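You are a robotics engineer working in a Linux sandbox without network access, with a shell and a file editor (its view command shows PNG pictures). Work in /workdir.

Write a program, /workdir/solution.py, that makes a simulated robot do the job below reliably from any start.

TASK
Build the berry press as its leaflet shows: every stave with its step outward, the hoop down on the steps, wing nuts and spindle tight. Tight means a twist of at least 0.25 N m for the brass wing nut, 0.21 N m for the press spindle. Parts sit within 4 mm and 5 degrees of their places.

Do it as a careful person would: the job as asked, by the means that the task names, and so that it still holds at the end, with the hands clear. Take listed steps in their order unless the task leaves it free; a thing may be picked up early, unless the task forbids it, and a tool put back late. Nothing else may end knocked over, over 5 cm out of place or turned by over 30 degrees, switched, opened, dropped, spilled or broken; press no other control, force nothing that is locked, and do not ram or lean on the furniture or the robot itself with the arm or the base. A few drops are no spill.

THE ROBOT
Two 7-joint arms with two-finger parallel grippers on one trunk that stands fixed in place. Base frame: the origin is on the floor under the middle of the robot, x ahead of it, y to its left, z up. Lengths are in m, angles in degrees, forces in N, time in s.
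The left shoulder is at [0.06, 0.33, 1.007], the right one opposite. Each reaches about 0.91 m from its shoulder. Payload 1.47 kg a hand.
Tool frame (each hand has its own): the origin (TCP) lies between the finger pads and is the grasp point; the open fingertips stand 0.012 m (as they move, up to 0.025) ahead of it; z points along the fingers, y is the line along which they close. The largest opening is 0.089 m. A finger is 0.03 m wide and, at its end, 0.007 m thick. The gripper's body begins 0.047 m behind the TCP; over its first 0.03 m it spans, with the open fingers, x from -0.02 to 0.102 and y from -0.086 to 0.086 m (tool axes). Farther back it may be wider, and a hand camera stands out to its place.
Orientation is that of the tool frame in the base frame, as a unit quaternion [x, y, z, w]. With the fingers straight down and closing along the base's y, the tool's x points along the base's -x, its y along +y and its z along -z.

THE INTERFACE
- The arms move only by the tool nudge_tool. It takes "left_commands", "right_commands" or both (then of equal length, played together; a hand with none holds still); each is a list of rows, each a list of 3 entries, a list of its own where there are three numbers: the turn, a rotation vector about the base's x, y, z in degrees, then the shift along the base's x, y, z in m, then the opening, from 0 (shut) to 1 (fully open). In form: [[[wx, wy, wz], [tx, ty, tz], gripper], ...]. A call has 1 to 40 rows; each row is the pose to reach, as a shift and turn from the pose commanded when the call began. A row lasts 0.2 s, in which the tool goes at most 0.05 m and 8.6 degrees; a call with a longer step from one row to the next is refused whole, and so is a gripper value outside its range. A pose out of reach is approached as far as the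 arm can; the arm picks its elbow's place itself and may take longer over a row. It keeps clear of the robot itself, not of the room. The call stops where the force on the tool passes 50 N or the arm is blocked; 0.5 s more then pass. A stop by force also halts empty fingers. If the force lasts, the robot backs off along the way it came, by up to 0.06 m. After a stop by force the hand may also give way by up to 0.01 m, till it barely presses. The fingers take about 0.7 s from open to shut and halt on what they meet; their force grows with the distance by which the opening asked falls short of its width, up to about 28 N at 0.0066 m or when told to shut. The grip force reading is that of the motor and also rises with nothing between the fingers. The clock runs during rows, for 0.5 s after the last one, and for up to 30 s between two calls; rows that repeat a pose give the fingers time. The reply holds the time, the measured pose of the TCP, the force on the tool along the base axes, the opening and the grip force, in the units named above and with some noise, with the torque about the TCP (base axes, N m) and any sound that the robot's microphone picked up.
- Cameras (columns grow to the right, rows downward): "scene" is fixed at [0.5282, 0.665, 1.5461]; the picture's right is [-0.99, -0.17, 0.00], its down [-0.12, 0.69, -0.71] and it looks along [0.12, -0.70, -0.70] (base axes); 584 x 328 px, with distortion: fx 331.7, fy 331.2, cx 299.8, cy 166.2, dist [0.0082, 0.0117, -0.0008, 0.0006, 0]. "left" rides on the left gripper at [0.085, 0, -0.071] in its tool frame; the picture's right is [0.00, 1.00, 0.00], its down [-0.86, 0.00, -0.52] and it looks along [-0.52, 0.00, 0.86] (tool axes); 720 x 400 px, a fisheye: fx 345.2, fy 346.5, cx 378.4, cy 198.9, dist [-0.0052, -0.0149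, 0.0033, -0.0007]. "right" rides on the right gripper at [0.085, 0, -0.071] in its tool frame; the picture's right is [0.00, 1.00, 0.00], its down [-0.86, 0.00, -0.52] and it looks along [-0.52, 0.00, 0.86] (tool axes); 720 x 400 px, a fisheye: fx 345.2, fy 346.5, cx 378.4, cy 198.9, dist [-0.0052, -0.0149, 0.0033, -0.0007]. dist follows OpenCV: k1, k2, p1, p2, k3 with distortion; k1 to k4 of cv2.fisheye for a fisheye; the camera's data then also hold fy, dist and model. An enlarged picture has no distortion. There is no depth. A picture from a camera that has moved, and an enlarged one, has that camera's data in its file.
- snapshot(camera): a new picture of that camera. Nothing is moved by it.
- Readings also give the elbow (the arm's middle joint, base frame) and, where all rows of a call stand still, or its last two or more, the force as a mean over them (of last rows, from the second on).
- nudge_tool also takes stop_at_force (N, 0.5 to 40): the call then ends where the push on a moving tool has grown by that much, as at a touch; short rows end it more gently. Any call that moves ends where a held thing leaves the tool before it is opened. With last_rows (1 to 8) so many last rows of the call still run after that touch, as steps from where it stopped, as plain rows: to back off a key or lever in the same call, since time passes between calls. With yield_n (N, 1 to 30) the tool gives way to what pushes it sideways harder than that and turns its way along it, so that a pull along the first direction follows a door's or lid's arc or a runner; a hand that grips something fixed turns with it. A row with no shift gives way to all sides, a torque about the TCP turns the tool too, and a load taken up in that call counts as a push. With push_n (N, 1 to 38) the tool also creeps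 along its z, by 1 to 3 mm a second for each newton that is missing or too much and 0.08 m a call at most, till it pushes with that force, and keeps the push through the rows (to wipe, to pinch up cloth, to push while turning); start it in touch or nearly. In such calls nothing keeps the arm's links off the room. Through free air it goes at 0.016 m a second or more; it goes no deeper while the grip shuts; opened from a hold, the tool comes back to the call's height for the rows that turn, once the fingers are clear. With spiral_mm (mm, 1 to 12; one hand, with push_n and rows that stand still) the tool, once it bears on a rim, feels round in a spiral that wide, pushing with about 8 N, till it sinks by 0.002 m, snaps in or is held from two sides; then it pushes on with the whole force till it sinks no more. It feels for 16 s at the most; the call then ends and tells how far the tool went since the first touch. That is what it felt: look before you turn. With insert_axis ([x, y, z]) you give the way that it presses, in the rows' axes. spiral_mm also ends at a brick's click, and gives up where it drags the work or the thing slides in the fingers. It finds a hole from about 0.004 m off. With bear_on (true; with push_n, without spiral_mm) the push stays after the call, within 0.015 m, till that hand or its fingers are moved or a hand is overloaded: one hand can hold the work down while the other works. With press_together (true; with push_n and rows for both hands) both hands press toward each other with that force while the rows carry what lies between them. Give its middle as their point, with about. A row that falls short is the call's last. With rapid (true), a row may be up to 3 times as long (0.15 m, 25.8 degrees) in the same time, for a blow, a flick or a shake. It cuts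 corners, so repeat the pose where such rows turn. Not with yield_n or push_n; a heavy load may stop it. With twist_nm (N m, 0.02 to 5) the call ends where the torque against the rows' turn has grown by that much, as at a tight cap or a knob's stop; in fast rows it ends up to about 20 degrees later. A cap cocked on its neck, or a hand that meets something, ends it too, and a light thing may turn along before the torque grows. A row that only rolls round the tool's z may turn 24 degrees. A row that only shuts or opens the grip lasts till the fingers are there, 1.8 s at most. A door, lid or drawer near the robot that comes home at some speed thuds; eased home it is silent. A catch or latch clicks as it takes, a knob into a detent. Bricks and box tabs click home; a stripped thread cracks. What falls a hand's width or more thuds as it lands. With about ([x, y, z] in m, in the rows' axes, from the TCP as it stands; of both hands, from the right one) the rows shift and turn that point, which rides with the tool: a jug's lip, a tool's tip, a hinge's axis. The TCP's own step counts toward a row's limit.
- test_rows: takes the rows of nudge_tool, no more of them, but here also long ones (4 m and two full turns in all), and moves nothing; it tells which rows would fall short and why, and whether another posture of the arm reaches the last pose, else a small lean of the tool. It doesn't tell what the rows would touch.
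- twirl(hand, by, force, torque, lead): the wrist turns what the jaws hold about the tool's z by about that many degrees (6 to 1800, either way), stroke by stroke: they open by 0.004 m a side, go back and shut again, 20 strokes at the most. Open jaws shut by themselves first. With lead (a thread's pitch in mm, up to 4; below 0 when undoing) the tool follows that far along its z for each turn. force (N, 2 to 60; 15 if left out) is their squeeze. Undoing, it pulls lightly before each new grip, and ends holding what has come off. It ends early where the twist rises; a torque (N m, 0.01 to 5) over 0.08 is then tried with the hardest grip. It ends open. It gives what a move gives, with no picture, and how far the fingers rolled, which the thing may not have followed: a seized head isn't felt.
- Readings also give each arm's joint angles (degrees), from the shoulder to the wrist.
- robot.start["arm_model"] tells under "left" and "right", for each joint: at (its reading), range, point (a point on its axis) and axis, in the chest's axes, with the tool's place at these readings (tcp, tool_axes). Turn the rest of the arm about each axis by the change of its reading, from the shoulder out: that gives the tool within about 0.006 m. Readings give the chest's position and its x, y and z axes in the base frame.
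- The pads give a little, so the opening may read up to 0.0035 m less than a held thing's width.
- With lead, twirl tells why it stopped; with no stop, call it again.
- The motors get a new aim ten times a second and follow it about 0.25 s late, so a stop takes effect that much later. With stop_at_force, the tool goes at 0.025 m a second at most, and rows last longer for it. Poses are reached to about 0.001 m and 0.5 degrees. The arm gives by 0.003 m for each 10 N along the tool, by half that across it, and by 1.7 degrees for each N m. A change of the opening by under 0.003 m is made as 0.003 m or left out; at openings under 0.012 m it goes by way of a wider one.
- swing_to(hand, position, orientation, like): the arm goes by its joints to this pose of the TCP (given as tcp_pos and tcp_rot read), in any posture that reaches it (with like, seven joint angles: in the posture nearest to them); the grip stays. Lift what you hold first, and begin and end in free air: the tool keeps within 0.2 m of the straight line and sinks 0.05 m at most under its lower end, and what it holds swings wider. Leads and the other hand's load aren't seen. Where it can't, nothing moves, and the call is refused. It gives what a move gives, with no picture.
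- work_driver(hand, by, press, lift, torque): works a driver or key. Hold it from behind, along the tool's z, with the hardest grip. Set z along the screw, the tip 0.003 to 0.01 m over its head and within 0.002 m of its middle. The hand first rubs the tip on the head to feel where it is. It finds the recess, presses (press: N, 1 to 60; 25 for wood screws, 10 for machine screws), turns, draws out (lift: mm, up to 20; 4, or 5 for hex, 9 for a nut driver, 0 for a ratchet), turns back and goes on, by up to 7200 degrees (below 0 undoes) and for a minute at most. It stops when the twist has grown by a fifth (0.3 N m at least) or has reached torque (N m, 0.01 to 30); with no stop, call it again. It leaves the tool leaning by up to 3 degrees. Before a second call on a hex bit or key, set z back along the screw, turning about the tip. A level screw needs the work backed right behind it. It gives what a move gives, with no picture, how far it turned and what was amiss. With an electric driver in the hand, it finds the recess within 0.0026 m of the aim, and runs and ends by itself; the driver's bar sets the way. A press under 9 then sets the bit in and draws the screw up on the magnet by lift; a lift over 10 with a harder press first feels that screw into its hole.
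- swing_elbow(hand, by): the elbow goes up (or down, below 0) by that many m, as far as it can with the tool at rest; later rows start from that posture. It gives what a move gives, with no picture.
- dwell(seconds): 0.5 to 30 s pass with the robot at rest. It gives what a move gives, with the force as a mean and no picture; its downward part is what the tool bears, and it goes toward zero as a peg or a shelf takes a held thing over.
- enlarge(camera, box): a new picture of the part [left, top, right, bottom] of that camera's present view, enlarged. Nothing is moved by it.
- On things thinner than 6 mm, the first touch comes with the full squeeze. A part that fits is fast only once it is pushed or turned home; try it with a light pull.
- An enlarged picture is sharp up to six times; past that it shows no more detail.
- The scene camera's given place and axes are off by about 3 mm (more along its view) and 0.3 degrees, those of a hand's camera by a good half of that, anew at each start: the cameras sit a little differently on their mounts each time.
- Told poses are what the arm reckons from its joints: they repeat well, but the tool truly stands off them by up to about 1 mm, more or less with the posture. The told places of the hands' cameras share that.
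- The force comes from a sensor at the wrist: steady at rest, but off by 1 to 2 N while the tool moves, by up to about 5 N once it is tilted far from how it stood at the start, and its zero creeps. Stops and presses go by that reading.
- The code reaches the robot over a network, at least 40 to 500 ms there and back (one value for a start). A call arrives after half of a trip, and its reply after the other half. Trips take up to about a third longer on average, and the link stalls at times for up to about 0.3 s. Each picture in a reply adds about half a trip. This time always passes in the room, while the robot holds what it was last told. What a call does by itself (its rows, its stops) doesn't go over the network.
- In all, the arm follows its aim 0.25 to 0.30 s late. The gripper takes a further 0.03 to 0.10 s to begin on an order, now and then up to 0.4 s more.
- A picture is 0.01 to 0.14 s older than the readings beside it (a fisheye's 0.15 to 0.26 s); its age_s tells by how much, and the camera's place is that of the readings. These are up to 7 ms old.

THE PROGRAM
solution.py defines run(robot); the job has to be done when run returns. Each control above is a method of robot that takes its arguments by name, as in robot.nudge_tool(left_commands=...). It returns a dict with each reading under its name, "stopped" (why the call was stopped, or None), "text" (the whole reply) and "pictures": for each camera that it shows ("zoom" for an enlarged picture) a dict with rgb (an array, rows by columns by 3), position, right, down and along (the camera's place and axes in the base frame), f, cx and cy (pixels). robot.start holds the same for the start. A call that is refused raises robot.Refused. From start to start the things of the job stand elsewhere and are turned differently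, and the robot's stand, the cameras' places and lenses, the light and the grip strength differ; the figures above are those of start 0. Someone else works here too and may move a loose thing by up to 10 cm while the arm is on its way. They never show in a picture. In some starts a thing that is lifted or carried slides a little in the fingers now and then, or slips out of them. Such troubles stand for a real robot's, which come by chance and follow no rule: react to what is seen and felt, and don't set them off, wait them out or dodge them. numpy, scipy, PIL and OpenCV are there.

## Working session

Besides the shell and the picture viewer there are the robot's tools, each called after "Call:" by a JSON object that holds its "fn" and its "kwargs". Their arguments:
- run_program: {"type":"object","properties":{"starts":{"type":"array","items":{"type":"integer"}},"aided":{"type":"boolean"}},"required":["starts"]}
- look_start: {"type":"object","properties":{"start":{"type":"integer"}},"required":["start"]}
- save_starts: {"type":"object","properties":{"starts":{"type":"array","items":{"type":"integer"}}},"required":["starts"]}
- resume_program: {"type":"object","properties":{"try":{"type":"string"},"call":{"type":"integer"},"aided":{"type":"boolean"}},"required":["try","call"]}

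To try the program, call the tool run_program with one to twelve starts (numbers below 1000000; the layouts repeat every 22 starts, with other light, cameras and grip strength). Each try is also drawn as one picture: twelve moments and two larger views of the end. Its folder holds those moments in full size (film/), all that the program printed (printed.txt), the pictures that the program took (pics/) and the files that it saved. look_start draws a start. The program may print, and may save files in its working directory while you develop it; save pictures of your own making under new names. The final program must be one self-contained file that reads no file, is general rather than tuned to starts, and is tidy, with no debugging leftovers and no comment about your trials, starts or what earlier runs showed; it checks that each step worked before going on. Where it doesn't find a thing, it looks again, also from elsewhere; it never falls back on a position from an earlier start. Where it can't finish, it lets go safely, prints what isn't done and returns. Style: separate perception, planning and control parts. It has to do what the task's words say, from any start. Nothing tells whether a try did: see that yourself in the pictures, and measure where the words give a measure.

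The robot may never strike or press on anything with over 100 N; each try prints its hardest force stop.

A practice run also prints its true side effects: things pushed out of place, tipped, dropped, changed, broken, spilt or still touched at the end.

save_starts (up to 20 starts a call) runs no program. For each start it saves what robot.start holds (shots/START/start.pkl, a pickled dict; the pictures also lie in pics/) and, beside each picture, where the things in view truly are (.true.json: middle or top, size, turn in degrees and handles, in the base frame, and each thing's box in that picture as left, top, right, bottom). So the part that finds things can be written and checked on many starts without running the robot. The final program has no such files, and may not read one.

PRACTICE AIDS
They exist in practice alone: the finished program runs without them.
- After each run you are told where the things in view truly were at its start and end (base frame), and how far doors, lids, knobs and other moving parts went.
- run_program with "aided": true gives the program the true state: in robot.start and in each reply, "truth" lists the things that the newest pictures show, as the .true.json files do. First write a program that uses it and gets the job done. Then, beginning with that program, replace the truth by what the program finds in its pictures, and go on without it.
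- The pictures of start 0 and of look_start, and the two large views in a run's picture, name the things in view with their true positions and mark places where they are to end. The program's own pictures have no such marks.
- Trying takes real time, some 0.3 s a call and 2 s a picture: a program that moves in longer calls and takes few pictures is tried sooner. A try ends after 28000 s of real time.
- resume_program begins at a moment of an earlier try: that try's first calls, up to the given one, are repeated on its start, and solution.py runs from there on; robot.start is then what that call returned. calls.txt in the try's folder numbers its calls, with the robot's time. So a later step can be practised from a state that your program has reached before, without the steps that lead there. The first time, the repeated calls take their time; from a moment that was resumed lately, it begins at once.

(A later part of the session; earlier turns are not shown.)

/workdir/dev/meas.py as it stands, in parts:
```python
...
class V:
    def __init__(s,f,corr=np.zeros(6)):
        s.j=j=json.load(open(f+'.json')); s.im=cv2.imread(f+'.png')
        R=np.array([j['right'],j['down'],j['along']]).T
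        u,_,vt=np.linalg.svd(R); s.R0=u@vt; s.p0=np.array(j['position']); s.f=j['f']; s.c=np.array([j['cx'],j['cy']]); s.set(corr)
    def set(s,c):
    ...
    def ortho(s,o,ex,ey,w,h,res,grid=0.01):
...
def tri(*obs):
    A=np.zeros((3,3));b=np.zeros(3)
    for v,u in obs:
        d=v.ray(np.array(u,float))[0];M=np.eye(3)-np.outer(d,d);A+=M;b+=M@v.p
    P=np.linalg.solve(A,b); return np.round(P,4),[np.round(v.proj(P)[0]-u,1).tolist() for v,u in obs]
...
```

View /workdir/tmp/m.png

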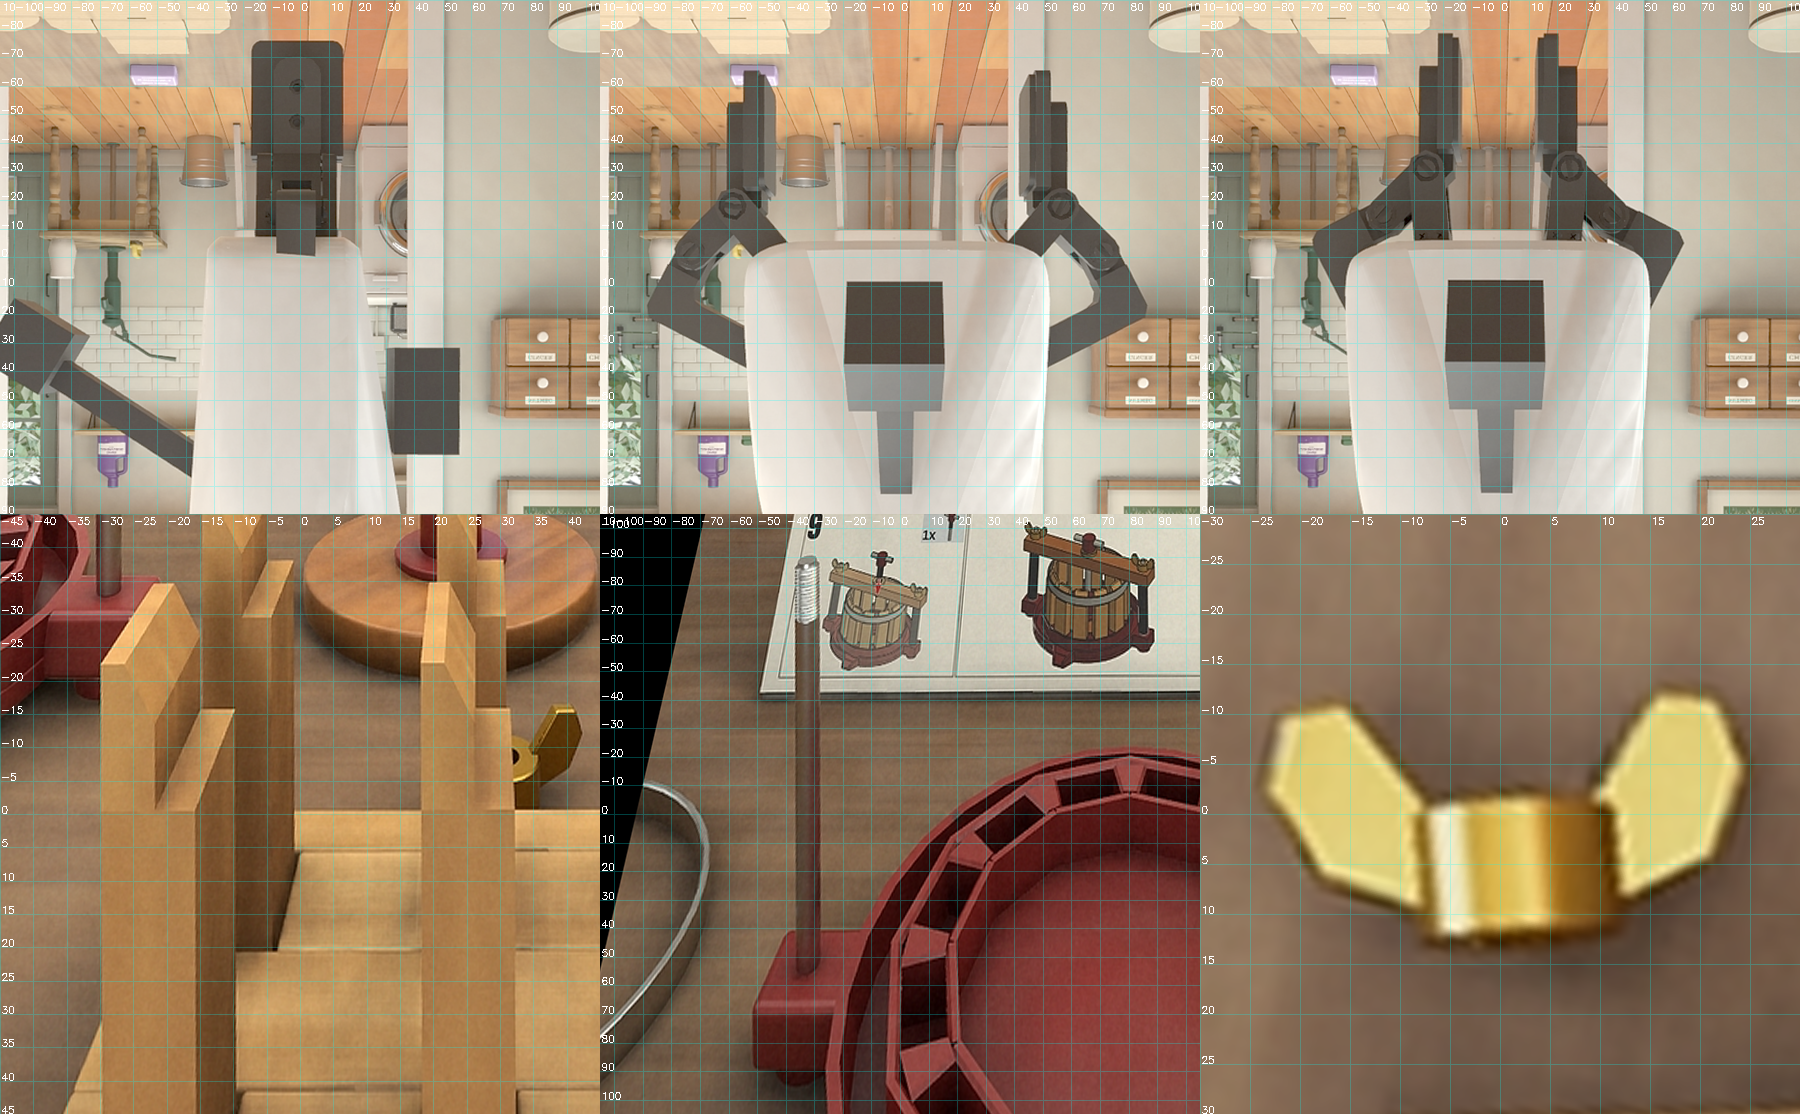

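```bash
cd /workdir && mkdir -p src && cat > src/10_geometry.py <<'E'
"""Builds the berry press as its leaflet shows.

The file has five parts: geometry and the shapes of the kit, perception, planning, control, and the job itself.
Lengths are in metres and angles in degrees; a pose is a 4 x 4 matrix.
"""
import itertools

import cv2
import numpy as np
from scipy.spatial import ConvexHull
from scipy.spatial.transform import Rotation

# ======================================================================================================================
# Geometry
# ======================================================================================================================

X, Y, Z = np.eye(3)
MM = 0.001
TABLE = 0.74
norm = np.linalg.norm


def unit(vector):
    return vector / (norm(vector, axis=-1, keepdims=True) + 1e-12)


def turn(vector):
    """Pose that turns about the origin by a rotation vector."""
    pose = np.eye(4)
    pose[:3, :3] = cv2.Rodrigues(np.radians(np.asarray(vector, float)))[0]
    return pose


def shift(vector):
    pose = np.eye(4)
    pose[:3, 3] = vector
    return pose


def frame(origin, y_axis, z_axis):
    """Pose with the given z axis, and its y axis as near to the given one as can be."""
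    z_axis = unit(np.asarray(z_axis, float))
    x_axis = unit(np.cross(y_axis, z_axis))
    pose = shift(origin)
    pose[:3, :3] = np.column_stack([x_axis, np.cross(z_axis, x_axis), z_axis])
    return pose


def inverse(pose):
    back = np.eye(4)
    back[:3, :3] = pose[:3, :3].T
    back[:3, 3] = -pose[:3, 3] @ pose[:3, :3]
    return back


def apply(pose, points):
    return np.asarray(points, float) @ pose[:3, :3].T + pose[:3, 3]


def rotation_between(start, end):
    """Rotation vector, in base axes, that takes one pose's orientation to another's."""
    return Rotation.from_matrix(end[:3, :3] @ start[:3, :3].T).as_rotvec(degrees=True)


def displaced(pose, rotation, offset):
    """The pose turned about its own origin and shifted, both in base axes."""
    moved = turn(rotation) @ pose
    moved[:3, 3] = pose[:3, 3] + offset
    return moved


def lifted(pose, height):
    return shift(Z * height) @ pose


def bearing(angle):
    return np.array([np.cos(np.radians(angle)), np.sin(np.radians(angle)), 0.0])


def heading(vector):
    return np.degrees(np.arctan2(vector[1], vector[0]))


def angle_between(first, second):
    return np.degrees(np.arccos(np.clip(unit(first) @ unit(second), -1, 1)))


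def wrapped(angle, period=360):
    return (angle + period / 2) % period - period / 2


def levelled(pose):
    """The pose with its z axis set upright."""
    return frame(pose[:3, 3], pose[:3, 1], Z)


def circle(radius, z=0.0, sides=32, phase=0.0):
    angles = np.radians(phase + np.arange(sides) * 360 / sides)
    return np.column_stack([radius * np.cos(angles), radius * np.sin(angles), np.full(sides, z)])


def lathe(*profile):
    """Corners of a round body about the z axis, from (radius, z) pairs."""
    return np.vstack([circle(radius, z) for radius, z in profile])


def cylinder(radius, low, high):
    return lathe((radius, low), (radius, high))


def box(xs, ys, zs):
    return np.array(list(itertools.product(xs, ys, zs)), float)


class Solid:
    """A convex body: its face planes, its edges with the normals on either side, and its surface triangles."""

    def __init__(self, corners):
        hull = ConvexHull(corners)
        self.corners = corners[hull.vertices]
        self.centre = self.corners.mean(0)
        self.radius = norm(self.corners - self.centre, axis=1).max()
        self.planes = hull.equations[np.unique(hull.equations.round(6), axis=0, return_index=True)[1]]
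        self.triangles = corners[hull.simplices]
        self.edges = []
        normals = hull.equations[:, :3]
        for face, neighbours in enumerate(hull.neighbors):
            for corner, other in enumerate(neighbours):
                if face < other and normals[face] @ normals[other] < 0.9999:
                    start, end = corners[np.delete(hull.simplices[face], corner)]
                    self.edges.append((start, end, normals[face], normals[other]))

    def distance(self, points):
        return (points @ self.planes[:, :3].T + self.planes[:, 3]).max(1)

    def hides(self, points, eye, margin):
        """Whether the body, grown by the margin, lies between each point and the eye."""
        at_point = points @ self.planes[:, :3].T + self.planes[:, 3] - margin
        slope = self.planes[:, :3] @ eye + self.planes[:, 3] - margin - at_point
        crossing = -at_point / np.where(slope == 0, 1e-12, slope)
        enter = np.where(slope < 0, crossing, 0).max(1)
        leave = np.where(slope >= 0, crossing, 1).min(1)
        return np.maximum(enter, 0) < np.minimum(leave, 1)


class Shape:
    """A rigid part: convex bodies plus marks, which are closed outlines on a face. Sizes are given in millimetres.

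    `points` are spaced along its edges for matching with pictures, `skin` over its surface for keeping clear of it.
    Bodies listed as `plain` take up room but show no edge worth matching.
    """

    def __init__(self, bodies, marks=(), plain=(), spacing=3.0):
        self.solids = [Solid(np.asarray(corners, float) * MM) for corners in [*bodies, *plain]]
        samples = []
        for solid in self.solids[:len(bodies)]:
            own = np.vstack([self._sample(*edge, spacing * MM) for edge in solid.edges])
            for other in self.solids:
                if other is not solid:
                    own = own[other.distance(own[:, :3]) > 1e-5]
            samples.append(own)
        for outline, facing in marks:
            samples += [self._sample(start * MM, end * MM, facing, -facing * 0, spacing * MM)
                        for start, end in zip(outline, np.roll(outline, -1, 0))]
        self.points, self.tangents, self.normals, self.other_normals = np.split(np.vstack(samples), 4, axis=1)
        self.sharp = (self.normals * self.other_normals).sum(1) < 0.8
        self.corners = np.vstack([solid.corners for solid in self.solids])
        self.middle = (self.corners.min(0) + self.corners.max(0)) / 2
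        self.skin = self._cover(3 * MM)

    @staticmethod
    def _sample(start, end, normal, other_normal, spacing):
        count = max(1, int(round(norm(end - start) / spacing)))
        points = start + (np.arange(count)[:, None] + 0.5) / count * (end - start)
        return np.hstack([points, np.tile([*unit(end - start), *normal, *other_normal], (count, 1))])

    def _cover(self, spacing):
        points = [self.corners]
        for a, b, c in np.vstack([solid.triangles for solid in self.solids]):
            steps = np.linspace(0, 1, int(max(norm(b - a), norm(c - a)) / spacing) + 2)
            u, v = (grid.reshape(-1, 1) for grid in np.meshgrid(steps, steps))
            points.append((a + u * (b - a) + v * (c - a))[(u + v)[:, 0] < 1.001])
        points = np.vstack(points)
        return points[np.unique(np.round(points / spacing) @ [1, 1e3, 1e6], return_index=True)[1]]

    def outline(self, eye):
        """Which edge points make a contour or a crease for an eye in the part's frame."""
        sight = eye - self.points
        first, second = (self.normals * sight).sum(1) > 0, (self.other_normals * sight).sum(1) > 0
        seen = np.flatnonzero((first != second) | (self.sharp & first))
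        return seen[~self.hides(self.points[seen], eye, -0.05 * MM)]

    def hides(self, points, eye, margin):
        hidden = np.zeros(len(points), bool)
        sight = unit(points - eye)
        for solid in self.solids:
            near = ~hidden & (norm(np.cross(sight, solid.centre - eye), axis=1) < solid.radius + 2 * abs(margin))
            if near.any():
                hidden[near] = solid.hides(points[near], eye, margin)
        return hidden


E
cat > src/20_kit.py <<'E'
# ======================================================================================================================
# The kit and the gripper
# ======================================================================================================================

def pan_shape(top=37.5, inner=59.4, outer=80.8, rim=97.6, rim_in=93.6, rim_top=28.0, lug=126.0, lug_w=13.0, lug_top=28.0,
              rod=112.0, rod_top=171.0, wedge_in=64.3, wedge_out=78.4, wedge_a=2.9, wedge_b=6.7, rod_r=4.0):
    """Origin on the table under its middle; the rods stand on the x axis, the spout points along -y."""
    corner = 1 / np.cos(np.radians(15))
    ring = np.vstack([circle(outer * corner, z, 12) for z in (12, top)])
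    dish = np.vstack([circle(rim, z, 30, 90) for z in (6, rim_top)])
    lugs = [box((side * 94, side * lug), (-lug_w, lug_w), (6, lug_top)) for side in (-1, 1)]
    rods = [cylinder(4, lug_top, 147) + X * side * rod for side in (-1, 1)]
    threads = [lathe((rod_r, 147), (rod_r, rod_top - 1.2), (2.8, rod_top)) + X * side * rod for side in (-1, 1)]
    spout = np.vstack([box((-21, 21), [-92], (6, 28)), box((-11, 11), [-119], (6, 17))])
    wedge = np.array([[wedge_in, -wedge_a, top], [wedge_out, -wedge_b, top], [wedge_out, wedge_b, top], [wedge_in, wedge_a, top]])
    marks = [circle(inner * corner, top, 12), circle(rim_in, rim_top, 30, 90)]
    marks += [apply(turn(Z * angle), wedge) for angle in range(0, 360, 30)]
    return Shape([ring, dish, *lugs, *threads], [(mark, Z) for mark in marks], [spout, *rods], spacing=4)


def stave_shape(w=12.5, t=7.0, step=83.0, neck=1.0, taper=93.0, tip=-3.5, top=105.0):
    """Origin in the middle of its foot; the step faces +y."""
    upper = np.vstack([box((-w, w), (-t, neck), (step, taper)), box((-w, w), (-t, tip), [top])])
    return Shape([box((-w, w), (-t, t), (0, step)), upper])


def rack_shape(a=55.0, b=69.5, h=22.5):
    return Shape([box((-a, a), (-b, b), (0, h))], spacing=4)


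def hoop_shape(outer=75.5, inner=72.5, h=16.0):
    rings = [circle(radius, z, 24) for radius in (71.5, 75) for z in (0.5, h - 0.5)]
    wall = [np.vstack([ring[[k - 1, k]] for ring in rings]) for k in range(24)]
    return Shape([], [(circle(radius, h, 96), Z) for radius in (inner, outer)], wall, spacing=5)


def plate_shape(r=56.5, h=12.0, flange=21.0, flange_top=16.0, knob=11.0, top=52.0):
    return Shape([cylinder(r, 0, h), cylinder(flange, h, flange_top), cylinder(knob, flange_top, top)])


def tube_shape(r=8.0, h=102.0, bore=5.0):
    return Shape([cylinder(r, 0, h)], [(circle(bore, h, 24), Z), (circle(bore, 0, 24), -Z)])


def board_shape(a=145.0, b=27.5, h=9.0, x=107.0, r=15.0, top=51.0, bore=7.5):
    return Shape([box((-a, a), (-b, b), (0, h)), cylinder(r, h, top) + X * x], [(circle(bore, top, 16) + X * x, Z)], spacing=4)


def beam_shape(a=128.0, b=16.0, h=20.0, r=14.5, top=28.0, bore=9.0, hole=4.75, rod=112.0):
    """Origin in the middle of its underside, its length along x."""
    marks = [circle(bore, top, 24), circle(hole, h, 16) + X * rod, circle(hole, h, 16) - X * rod]
    return Shape([box((-a, a), (-b, b), (0, h)), cylinder(r, h, top)], [(mark, Z) for mark in marks], spacing=4)


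def nut_shape(r=10.0, h=13.0, bore=4.3, t=2.0, z0=3.0, x1=20.0, z1=6.5, x2=24.0, z2=15.5, x3=22.0, z3=22.0, x4=16.0, z4=23.0, x5=8.5):
    """Origin in the middle of its seat, the wings along x."""
    wing = [(8.5, z0), (x1, z1), (x2, z2), (x3, z3), (x4, z4), (x5, 13)]
    wings = [[(side * x, y, z) for x, z in wing for y in (-t, t)] for side in (-1, 1)]
    return Shape([cylinder(r, 0, h), *wings], [(circle(bore, h, 16), Z), (circle(bore, 0, 16), -Z)], spacing=1.5)


def spindle_shape(r=12.0, h=24.0, bar=30.0, bar_r=5.0, bar_z=14.0, thread=32.0, thread_r=6.8, shaft=5.5, length=85.0):
    """Origin under its head, the shaft down the z axis, the tommy bar along x."""
    tommy = cylinder(bar_r, -bar, bar)[:, ::-1] + Z * bar_z
    pin = lathe((shaft, -thread), (shaft, 3 - length), (shaft - 2, -length))
    return Shape([cylinder(r, 0, h), tommy, cylinder(thread_r, -thread, 0), pin], spacing=2)


E
cat > src/30_perception.py <<'E'
# ======================================================================================================================
# Perception
# ======================================================================================================================

class Thing:
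    """A shape with the pose at which it is believed to be."""

    def __init__(self, name, shape, pose):
        self.name, self.shape, self.pose = name, shape, pose

    @property
    def middle(self):
        return apply(self.pose, self.shape.middle)


class View:
    """An enlarged (undistorted) picture. `mount` corrects the told camera pose; `fingers` hide part of it."""

    def __init__(self, picture, mount, fingers=()):
        self.rgb = picture["rgb"]
        self.told = frame(picture["position"], picture["down"], picture["along"])
        self.pose = self.told @ mount
        self.focal = picture["f"]
        self.centre = np.array([picture["cx"], picture["cy"]])
        self.fingers = list(fingers)
        smooth = cv2.GaussianBlur(self.rgb.astype(np.float32), (0, 0), 0.8)
        self.tone = np.log(smooth + 0.25 * smooth.mean() + 1)

    @property
    def eye(self):
        return self.pose[:3, 3]

    def project(self, points):
        local = apply(inverse(self.pose), points)
        return local[..., :2] / np.maximum(local[..., 2:], 1e-3) * self.focal + self.centre

    def covers(self, pixels, border=4):
        return ((pixels >= border) & (pixels < np.array(self.rgb.shape[1::-1]) - border)).all(-1)

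    def hidden(self, points, things, margin=0.7 * MM):
        hidden = np.zeros(len(points), bool)
        for thing in things:
            back = inverse(thing.pose)
            hidden |= thing.shape.hides(apply(back, points), apply(back, self.eye), margin)
        return hidden

    def edges_of(self, thing, others):
        """Indices of the thing's edge points that this picture shows."""
        index = thing.shape.outline(apply(inverse(thing.pose), self.eye))
        points = apply(thing.pose, thing.shape.points[index])
        end_on = np.abs((unit(points - self.eye) * (thing.shape.tangents[index] @ thing.pose[:3, :3].T)).sum(1)) > 0.985
        others = [other for other in [*others, *self.fingers] if other is not thing]
        return index[self.covers(self.project(points)) & ~end_on & ~self.hidden(points, others)]


def sample_image(image, pixels):
    pixels = pixels.astype(np.float32)
    return cv2.remap(image, pixels[..., 0], pixels[..., 1], cv2.INTER_LINEAR, borderMode=cv2.BORDER_REPLICATE)


class EdgeMatch:
    """For each visible edge point of a thing, the strongest picture edges within reach across it."""

    CHOICES = 4
    FAINTEST = 0.022

    def __init__(self, view, thing, others, reach):
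        self.view = view
        index = view.edges_of(thing, others)
        self.points = thing.shape.points[index]
        if not len(index):
            return
        points = apply(thing.pose, self.points)
        pixels = view.project(points)
        along = unit(view.project(points + MM * thing.shape.tangents[index] @ thing.pose[:3, :3].T) - pixels)
        self.across = along[:, ::-1] * [1, -1]
        self.scale = view.focal / np.median((points - view.eye) @ view.pose[:3, 2])
        half = int(max(3, reach * self.scale)) + 2
        offsets = np.arange(-half, half + 1.0)
        line = pixels[:, None] + offsets[:, None] * self.across[:, None]
        profile = np.mean([sample_image(view.tone, line + step * along[:, None]) for step in (-3, -1.5, 0, 1.5, 3)], 0)
        slope = norm(profile[:, 2:] - profile[:, :-2], axis=2) / 2
        before, here, after = slope[:, :-2], slope[:, 1:-1], slope[:, 2:]
        peak = np.where((here > before) & (here >= after) & (here > self.FAINTEST), here, 0)
        place = offsets[2:-2] + 0.5 * (before - after) / np.minimum(before - 2 * here + after, -1e-9)
        best = np.argsort(-peak, axis=1)[:, :self.CHOICES]
        peak = np.take_along_axis(peak, best, 1)
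        self.strength = peak / (peak + 0.08)
        self.places = np.where(peak > 0, np.take_along_axis(place, best, 1), 0) + (pixels * self.across).sum(1)[:, None]

    def misses(self, pose, width):
        """Signed distance from each point to its likeliest edge, and how far that edge can be trusted."""
        here = (self.view.project(apply(pose, self.points)) * self.across).sum(1)
        miss = (self.places - here[:, None]) / self.scale
        trust = self.strength * np.exp(-0.5 * (miss / max(width, 0.7 / self.scale)) ** 2)
        best = np.arange(len(miss)), trust.argmax(1)
        return miss[best], trust[best]

    def gradient(self, pose):
        """The points in the base frame, and the direction in which moving each lessens its miss."""
        points = apply(pose, self.points)
        local = apply(inverse(self.view.pose), points)
        sideways = np.column_stack([self.across, -(self.across * local[:, :2]).sum(1) / local[:, 2]])
        return points, sideways * (self.view.focal / self.scale / local[:, 2:]) @ self.view.pose[:3, :3].T


def match_edges(thing, views, others, reach):
    matches = [EdgeMatch(view, thing, others, reach) for view in views]
    return [match for match in matches if len(match.points)]


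def agreement(thing, views, others=(), width=0.5 * MM):
    """How well the pictures bear out the thing's edges, from 0 to 1."""
    trust = [match.misses(thing.pose, width)[1] for match in match_edges(thing, views, others, 3 * width)]
    return float(np.minimum(np.concatenate(trust) / 0.5, 1).mean()) if sum(map(len, trust)) > 15 else 0.0


def fit_pose(thing, views, others=(), reach=4 * MM, slack=(10, 10, 10, 10, 10, 10), pivot=None, finest=0.25 * MM):
    """Moves the thing till its edges lie on those in the pictures; returns their agreement.

    `slack` tells how far it may be off: in millimetres along, then in degrees about, the axes of the pivot.
    """
    pivot = shift(thing.middle) if pivot is None else pivot
    start = inverse(pivot) @ thing.pose
    stiffness = np.diag(1 / np.concatenate([np.array(slack[:3]) * MM, np.radians(slack[3:])]) ** 2)
    change = np.zeros(6)
    width = reach / 2
    while True:
        matches = match_edges(thing, views, others, 2.5 * width)
        for _ in range(6):
            curvature, pull = stiffness.copy(), -stiffness @ change
            for match in matches:
                miss, trust = match.misses(thing.pose, width)
                points, gradient = match.gradient(thing.pose)
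                lever = np.cross(points - apply(pivot, change[:3]), gradient)
                jacobian = np.hstack([gradient @ pivot[:3, :3], lever @ pivot[:3, :3]])
                weighted = jacobian.T * trust / (4 * width) ** 2
                curvature += weighted @ jacobian
                pull += weighted @ miss
            change += np.linalg.solve(curvature, pull)
            thing.pose = pivot @ shift(change[:3]) @ turn(np.degrees(change[3:])) @ start
        if width <= finest * 1.01:
            return agreement(thing, views, others)
        width = max(finest, width / 2)


E
cat > dev/dv.py <<'E'
import json,glob,cv2,numpy as np,inspect,sys,time
for f in sorted(glob.glob('/workdir/src/[1-4]*.py')): exec(compile(open(f).read(),f,'exec'))
def pic(f):
    f=f.replace('.png',''); j=json.load(open(f+'.json')); j={k:(np.array(v) if isinstance(v,list) else v) for k,v in j.items()}
    j['rgb']=cv2.imread(f+'.png')[:,:,::-1].copy(); return j
def mnt(c): return shift(c[:3])@turn(np.degrees(c[3:6]))
def draw(view,things,s=1,others=None,crop=False):
    im=cv2.resize(view.rgb[:,:,::-1].copy(),None,fx=s,fy=s,interpolation=cv2.INTER_CUBIC)
    for t in things:
        i=view.edges_of(t,things if others is None else others)
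        for u in view.project(apply(t.pose,t.shape.points[i])):
            cv2.circle(im,tuple(np.round(((u+.5)*s-.5)*16).astype(int)),14,(0,255,0),-1,cv2.LINE_AA,4)
    return im
def sheet(ims,cols,out='/workdir/tmp/m.png'):
    H=max(i.shape[0] for i in ims);W=max(i.shape[1] for i in ims)
    M=np.zeros(((len(ims)+cols-1)//cols*H,cols*W,3),np.uint8)
    for k,i in enumerate(ims): M[k//cols*H:k//cols*H+i.shape[0],k%cols*W:k%cols*W+i.shape[1]]=i
    cv2.imwrite(out,M)
def show(p): return np.round(p[:3,3]*1000,1).tolist(),round(heading(p[:3,0]),2),np.round(p[:3,2],4).tolist()
def fit_dims(make,names,items,widths=(1.0,.6,.35,.25),mount=None,posefree=(1,1,1,1,1,1),extra=False,fixed={}):
    """items: list of (pose, views, others). Fits shape dims (+poses, +camera mount)."""
    from scipy.spatial import cKDTree
    cover=Shape._cover; Shape._cover=lambda s,x:None
    par={n:inspect.signature(make).parameters[n].default for n in names}; par.update(fixed)
    poses=[i[0] for i in items]; ex=np.zeros(3)
    for w in widths:
      for it in range(2):
        sh=make(**par); alt=[make(**{**par,n:par[n]+.05}) for n in names]
        J=[];r=[];W=[]
        for k,(p0,views,others) in enumerate(items):
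            th=Thing('',sh,poses[k])
            for m in match_edges(th,views,others,2.5*w*MM):
                miss,tr=m.misses(th.pose,w*MM); P,G=m.gradient(th.pose)
                cols=[]
                for a in alt:
                    d,i=cKDTree(a.points).query(m.points); dp=a.points[i]-m.points
                    dp-=(dp*a.tangents[i]).sum(1)[:,None]*a.tangents[i]; dp[norm(dp,axis=1)>.15*MM]=0
                    cols.append(((dp@th.pose[:3,:3].T)*G).sum(1)/(.05*MM))
                Jp=np.zeros((len(P),6*len(items))); Jp[:,6*k:6*k+6]=np.hstack([G,np.cross(P-th.pose[:3,3],G)*10])*posefree
                Rc=m.view.pose[:3,:3]
                Jc=-np.hstack([G@Rc,np.cross(P-m.view.eye,G)@Rc*3])*(mount is not None)
                Je=np.c_[m.across/m.scale*1000,((m.view.project(P)-m.view.centre)*m.across).sum(1)/m.scale*3]*extra
                J.append(np.hstack([np.array(cols).T.reshape(len(P),-1),Jp,Jc,Je]));r.append(miss);W.append(tr)
        J=np.vstack(J);r=np.concatenate(r);W=np.concatenate(W)
        d=np.linalg.solve(J.T*W@J+np.eye(J.shape[1])*.02,J.T*W@r)
        for n,x in zip(names,d): par[n]+=x/MM
        d=d[len(names):]
        for k in range(len(items)): poses[k]=displaced(poses[k],np.degrees(d[6*k+3:6*k+6]*10),d[6*k:6*k+3])
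        if mount is not None:
            mount=mount@shift(d[-9:-6])@turn(np.degrees(d[-6:-3]*3)); ex+=d[-3:]*[1000,1000,3]
            for v in {id(v):v for i in items for v in i[1]}.values(): v.pose=v.told@mount; v.centre=v.centre+d[-3:-1]*1000; v.focal*=1+3*d[-1]
    print(make.__name__,{k:round(float(v),2) for k,v in par.items()},'trust %.2f rms %.3f'%(W.mean(),np.sqrt((W*r*r).sum()/W.sum())/MM),ex if extra else '')
    for p in poses[:3]: print('  ',show(p))
    Shape._cover=cover
    return sh,poses,mount
E
cat > /tmp/a.py <<'E'
exec(open('dev/dv.py').read())
C=mnt(np.array([-0.00056, -0.00245, -0.00044, 0.00011, 0.00402, -0.00393]))
D='runs/006_start15/pics/'
v={i:View(pic(D+'%03d_zoom'%i),C) for i in [5,7,8,11,12,14,15,21,23,24]}
t=time.time();pan=Thing('',pan_shape(),shift([.7405,0,.74])@turn(Z*-90));print(time.time()-t,len(pan.shape.points),len(pan.shape.skin))
t=time.time();print(fit_pose(pan,list(v.values()),reach=2*MM),show(pan.pose),time.time()-t)
sh,ps,C=fit_dims(pan_shape,[n for n in inspect.signature(pan_shape).parameters if n!='top'],[(pan.pose,list(v.values()),[])],mount=C,extra=True)
print(C[:3,3],rotation_between(np.eye(4),C))
pan=Thing('',sh,ps[0])
for i in (7,11,14,21):
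    p=Thing('',sh,ps[0]); print(fit_pose(p,[v[i]],reach=2*MM),show(p.pose))
sheet([draw(v[i],[pan],1.2) for i in (7,21)],2)
E
python3 /tmp/a.py
```

```text
0.20132756233215332 1639 16144
0.5866223782849775 ([741.4, -0.0, 739.7], np.float64(-89.9), [-0.0173, 0.002, 0.9998]) 0.2942218780517578
pan_shape {'inner': 58.69, 'outer': 80.76, 'rim': 97.22, 'rim_in': 94.71, 'rim_top': 28.04, 'lug': 125.92, 'lug_w': 12.68, 'lug_top': 27.66, 'rod': 111.63, 'rod_top': 171.01, 'wedge_in': 63.89, 'wedge_out': 78.21, 'wedge_a': 2.66, 'wedge_b': 6.47, 'rod_r': 3.84} trust 0.35 rms 0.203 [-3.32780460e-01 -5.77487374e-01 -4.19638315e-04]
   ([740.3, -0.2, 741.8], np.float64(-90.18), [-0.0214, 0.0006, 0.9998])
[ 0.00015609 -0.00367628 -0.00309035] [-0.36310907  0.03325569  0.01769825]
0.6856138815858313 ([739.6, -0.1, 741.1], np.float64(-90.16), [-0.0042, 0.0009, 1.0])
0.6655662943838828 ([739.5, -0.3, 741.4], np.float64(-90.2), [-0.0033, 0.0034, 1.0])
0.7199568573415455 ([740.4, -0.2, 741.7], np.float64(-90.19), [-0.0227, 0.0008, 0.9997])
0.6691797987410404 ([740.3, -0.1, 740.5], np.float64(-90.43), [-0.0287, 0.0006, 0.9996])
```

View /workdir/tmp/m.png

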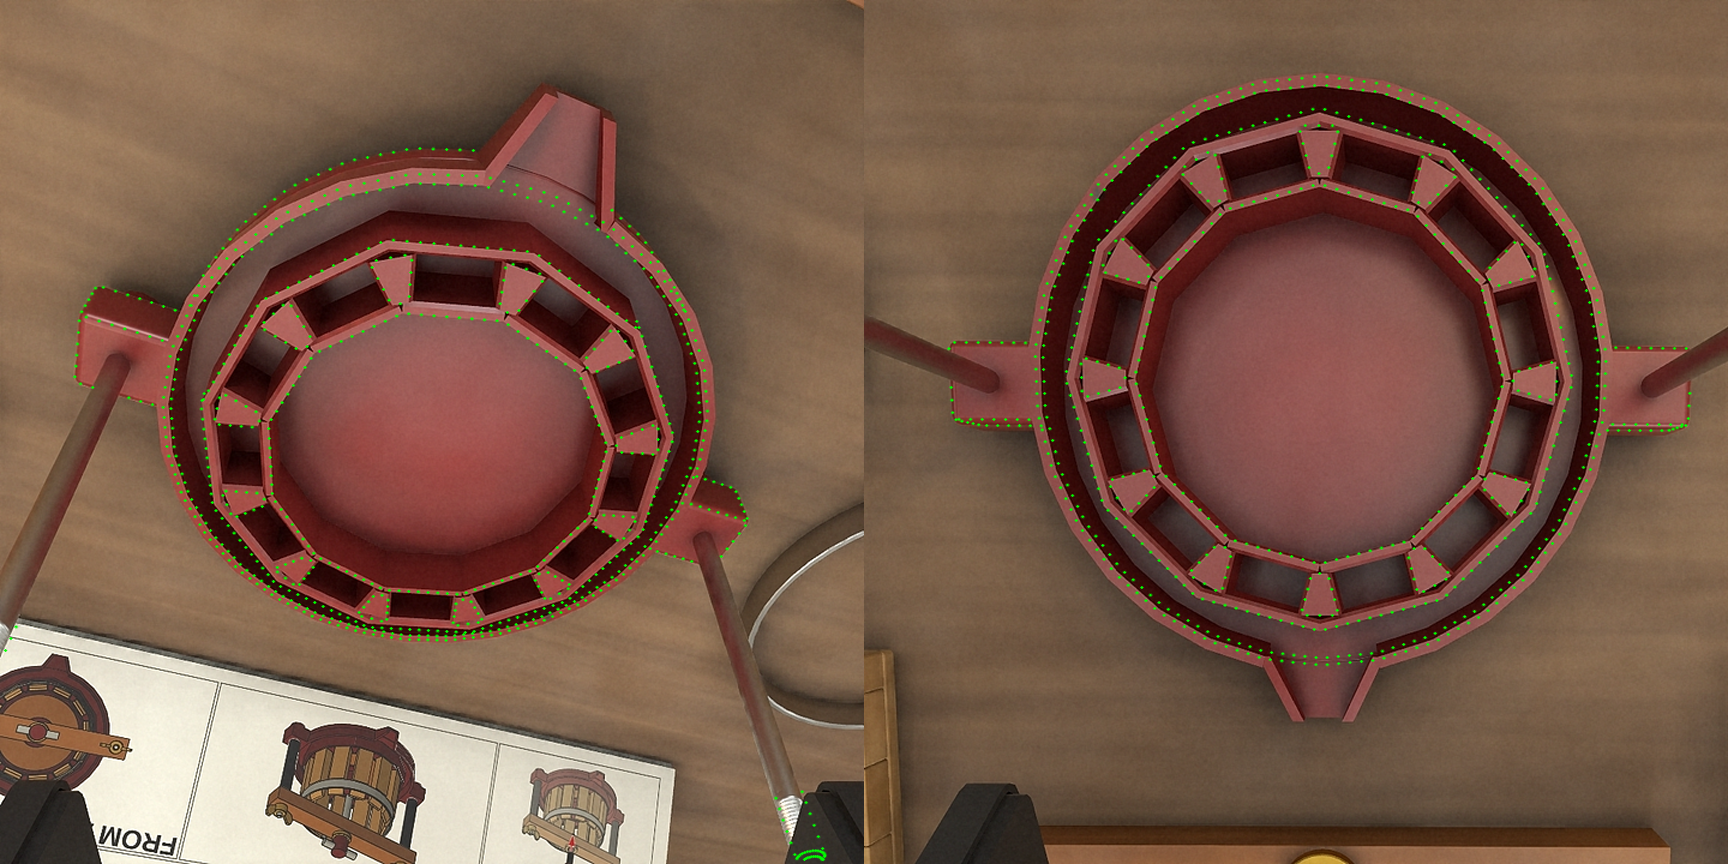

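```bash
cd /workdir && cat > /tmp/a.py <<'E'
import sys; sys.path.insert(0,'dev')
from meas import *
C=np.array([-0.00056, -0.00245, -0.00044, 0.00011, 0.00402, -0.00393])
D='runs/006_start15/pics/'
v={i:V(D+'%03d_zoom'%i,C) for i in [4,5,7,8,11,12,14,15,21,23,24,26]}
def m(x,y,s=612): return np.array([x%s+.5,y%s+.5])*720/s-.5
T=lambda n,*a,s=612: print(n,tri(*[(v[a[k]],m(a[k+1],a[k+2],s)) for k in range(0,len(a),3)]))
T('rim in',8,281,763,23,433,511)
T('wedge outer corner',8,386,929,23,272,428)
T('wedge outer corner',8,311,901,23,352,428)
T('lug',7,776,511,21,951,349,s=864)
T('lug',7,79,313,21,1688,420,s=864)
T('floor',7,498,548,21,1233,237,s=864)
T('floor',7,438,556,21,1321,213,s=864)
T('floor',7,375,548,21,1321,213,s=864)
T('spout tip',7,612,117,21,1290,721,s=864)
ims=[v[21].ortho([.7405,0,.772],[0,-1,0],[-1,0,0],.27,.27,.0003,0),v[14].ortho([.7405,0,.772],[0,-1,0],[-1,0,0],.27,.27,.0003,0)]
out=[]
for im in ims:
    a,r=np.meshgrid(np.radians(np.arange(0,360,.2)),np.arange(86,102,.1))
    o=cv2.remap(im,(450+r*np.cos(a)/.3).astype('f4'),(450+r*np.sin(a)/.3).astype('f4'),cv2.INTER_CUBIC)
    for k in range(0,1800,75): cv2.line(o,(k,0),(k,15),(255,255,0))
    out.append(o)
cv2.imwrite('tmp/m.png',np.vstack(out))
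E
python3 /tmp/a.py
```

```text
rim in (array([ 0.6472, -0.0191,  0.7684]), [[-6.5, 0.2], [-5.8, 2.4]])
wedge outer corner (array([0.6618, 0.0059, 0.7779]), [[-1.2, 0.0], [-1.1, 0.5]])
wedge outer corner (array([ 0.662 , -0.007 ,  0.7772]), [[1.0, -0.0], [0.9, -0.4]])
lug (array([0.7552, 0.1607, 0.7139]), [[-22.9, 1.1], [-21.9, 13.0]])
lug (array([ 0.7296, -0.1268,  0.7643]), [[-0.5, 0.0], [-0.5, 0.1]])
floor (array([0.7895, 0.0386, 0.7513]), [[-14.8, 1.6], [-15.8, 8.5]])
floor (array([0.79  , 0.0088, 0.7688]), [[-20.7, 3.8], [-22.3, 13.3]])
floor (array([ 0.8019, -0.0017,  0.7525]), [[5.3, -0.0], [6.0, -2.1]])
spout tip (array([0.6212, 0.0109, 0.7555]), [[2.9, -0.0], [2.0, -0.9]])
```

View /workdir/tmp/m.png

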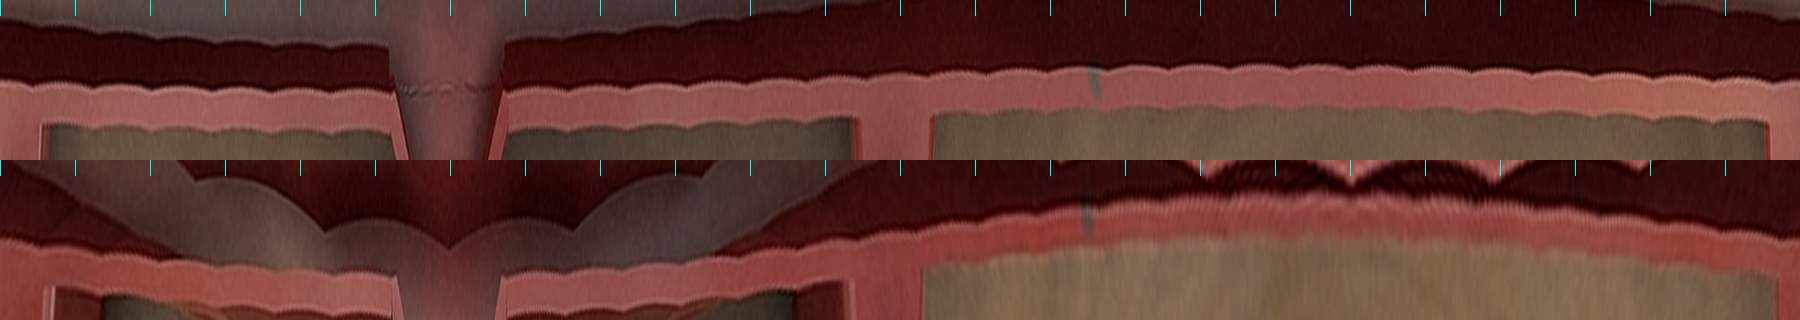

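```bash
cd /workdir && python3 - <<'E'
s=open('src/20_kit.py').read()
s=s.replace("inner=59.4, outer=80.8, rim=97.6, rim_in=93.6, rim_top=28.0","inner=58.7, outer=80.1, rim=98.5, rim_in=94.5, rim_top=27.5")
s=s.replace("wedge_in=64.3, wedge_out=78.4, wedge_a=2.9, wedge_b=6.7","wedge_in=63.8, wedge_out=78.0, wedge_a=2.7, wedge_b=6.5").replace("lug_top=28.0","lug_top=27.5")
s=s.replace("circle(rim_in, rim_top, 30, 90)]","circle(rim_in, rim_top, 30, 90), circle(rim, rim_top, 30, 90)]").replace("[ring, dish, *lugs, *threads]","[ring, *lugs, *threads]").replace("[spout, *rods]","[dish, spout, *rods]")
open('src/20_kit.py','w').write(s)
E
cat > /tmp/a.py <<'E'
exec(open('dev/dv.py').read())
C=mnt(np.array([-0.00056, -0.00245, -0.00044, 0.00011, 0.00402, -0.00393]))
D='runs/006_start15/pics/'
v={i:View(pic(D+'%03d_zoom'%i),C) for i in [5,7,8,11,12,14,15,21,23,24]}
pan=Thing('',pan_shape(),shift([.74,0,.74])@turn(Z*-90))
print(fit_pose(pan,list(v.values()),reach=1.5*MM,slack=(5,5,5,.01,.01,2)),show(pan.pose))
for i in (7,8,11,12,14,21,23,24):
    p=Thing('',pan.shape,pan.pose); print(i,fit_pose(p,[v[i]],reach=2*MM,slack=(5,5,5,.01,.01,2)),show(p.pose))
sh,ps,C=fit_dims(pan_shape,[n for n in inspect.signature(pan_shape).parameters if n!='top'],[(pan.pose,list(v.values()),[])],mount=C,extra=True,posefree=(1,1,1,0,0,1),widths=(.6,.4,.3,.25))
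print(C[:3,3],rotation_between(np.eye(4),C))
pan=Thing('',sh,ps[0])
for i in (7,8,11,12,14,21,23,24):
    p=Thing('',sh,ps[0]); print(i,fit_pose(p,[v[i]],reach=1*MM),show(p.pose))
sheet([draw(v[i],[pan],1.) for i in (14,21,15)],3)
E
python3 /tmp/a.py
```

```text
0.7377271830244415 ([739.2, -0.1, 741.4], np.float64(-89.79), [-0.0, -0.0, 1.0])
7 0.7446962016259441 ([738.9, -0.4, 742.7], np.float64(-89.91), [-0.0, -0.0, 1.0])
8 0.8994527426655459 ([739.7, 0.2, 740.0], np.float64(-89.59), [-0.0, -0.0, 1.0])
11 0.7624600905492384 ([738.9, -0.1, 743.1], np.float64(-89.88), [-0.0, -0.0, 1.0])
12 0.9005869110386407 ([738.4, -0.1, 743.9], np.float64(-89.65), [-0.0, -0.0, 1.0])
14 0.6521782392464652 ([738.3, -0.3, 742.4], np.float64(-89.59), [-0.0, -0.0, 1.0])
21 0.8046346461076748 ([739.6, -0.2, 743.1], np.float64(-89.86), [-0.0, -0.0, 1.0])
23 0.8989111235511548 ([739.6, 0.0, 742.5], np.float64(-89.61), [-0.0, -0.0, 1.0])
24 0.8742212353957972 ([739.6, -0.1, 742.6], np.float64(-89.85), [-0.0, -0.0, 1.0])
pan_shape {'inner': 57.8, 'outer': 79.62, 'rim': 98.13, 'rim_in': 93.95, 'rim_top': 29.34, 'lug': 123.86, 'lug_w': 13.0, 'lug_top': 28.83, 'rod': 110.92, 'rod_top': 171.73, 'wedge_in': 62.99, 'wedge_out': 77.01, 'wedge_a': 2.63, 'wedge_b': 6.41, 'rod_r': 3.94} trust 0.65 rms 0.098 [-0.48114294 -0.18988154  0.00653547]
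   ([739.5, -0.3, 740.2], np.float64(-90.21), [-0.0, -0.0, 1.0])
[ 8.66224480e-05 -2.96085072e-03  4.76952270e-04] [0.00669604 0.00110965 0.06565374]
7 0.917207258298209 ([739.7, -0.2, 740.0], np.float64(-90.26), [-0.0003, 0.0007, 1.0])
8 0.8850888885117572 ([739.8, -0.3, 739.7], np.float64(-90.22), [0.0007, -0.0004, 1.0])
11 0.9184566461898979 ([739.6, -0.5, 740.1], np.float64(-90.2), [-0.0009, 0.0018, 1.0])
12 0.9388389662712722 ([739.5, -0.3, 740.1], np.float64(-90.29), [-0.0008, -0.0023, 1.0])
14 0.834082730268658 ([739.4, -0.4, 740.3], np.float64(-90.25), [-0.0012, 0.0003, 1.0])
21 0.9621214698439361 ([739.5, -0.4, 740.1], np.float64(-90.2), [0.0003, -0.0009, 1.0])
23 0.9357952832106833 ([739.3, -0.3, 739.5], np.float64(-90.19), [0.0043, -0.0019, 1.0])
24 0.9504613506461627 ([739.4, -0.3, 739.8], np.float64(-90.21), [0.0034, -0.0029, 1.0])
```

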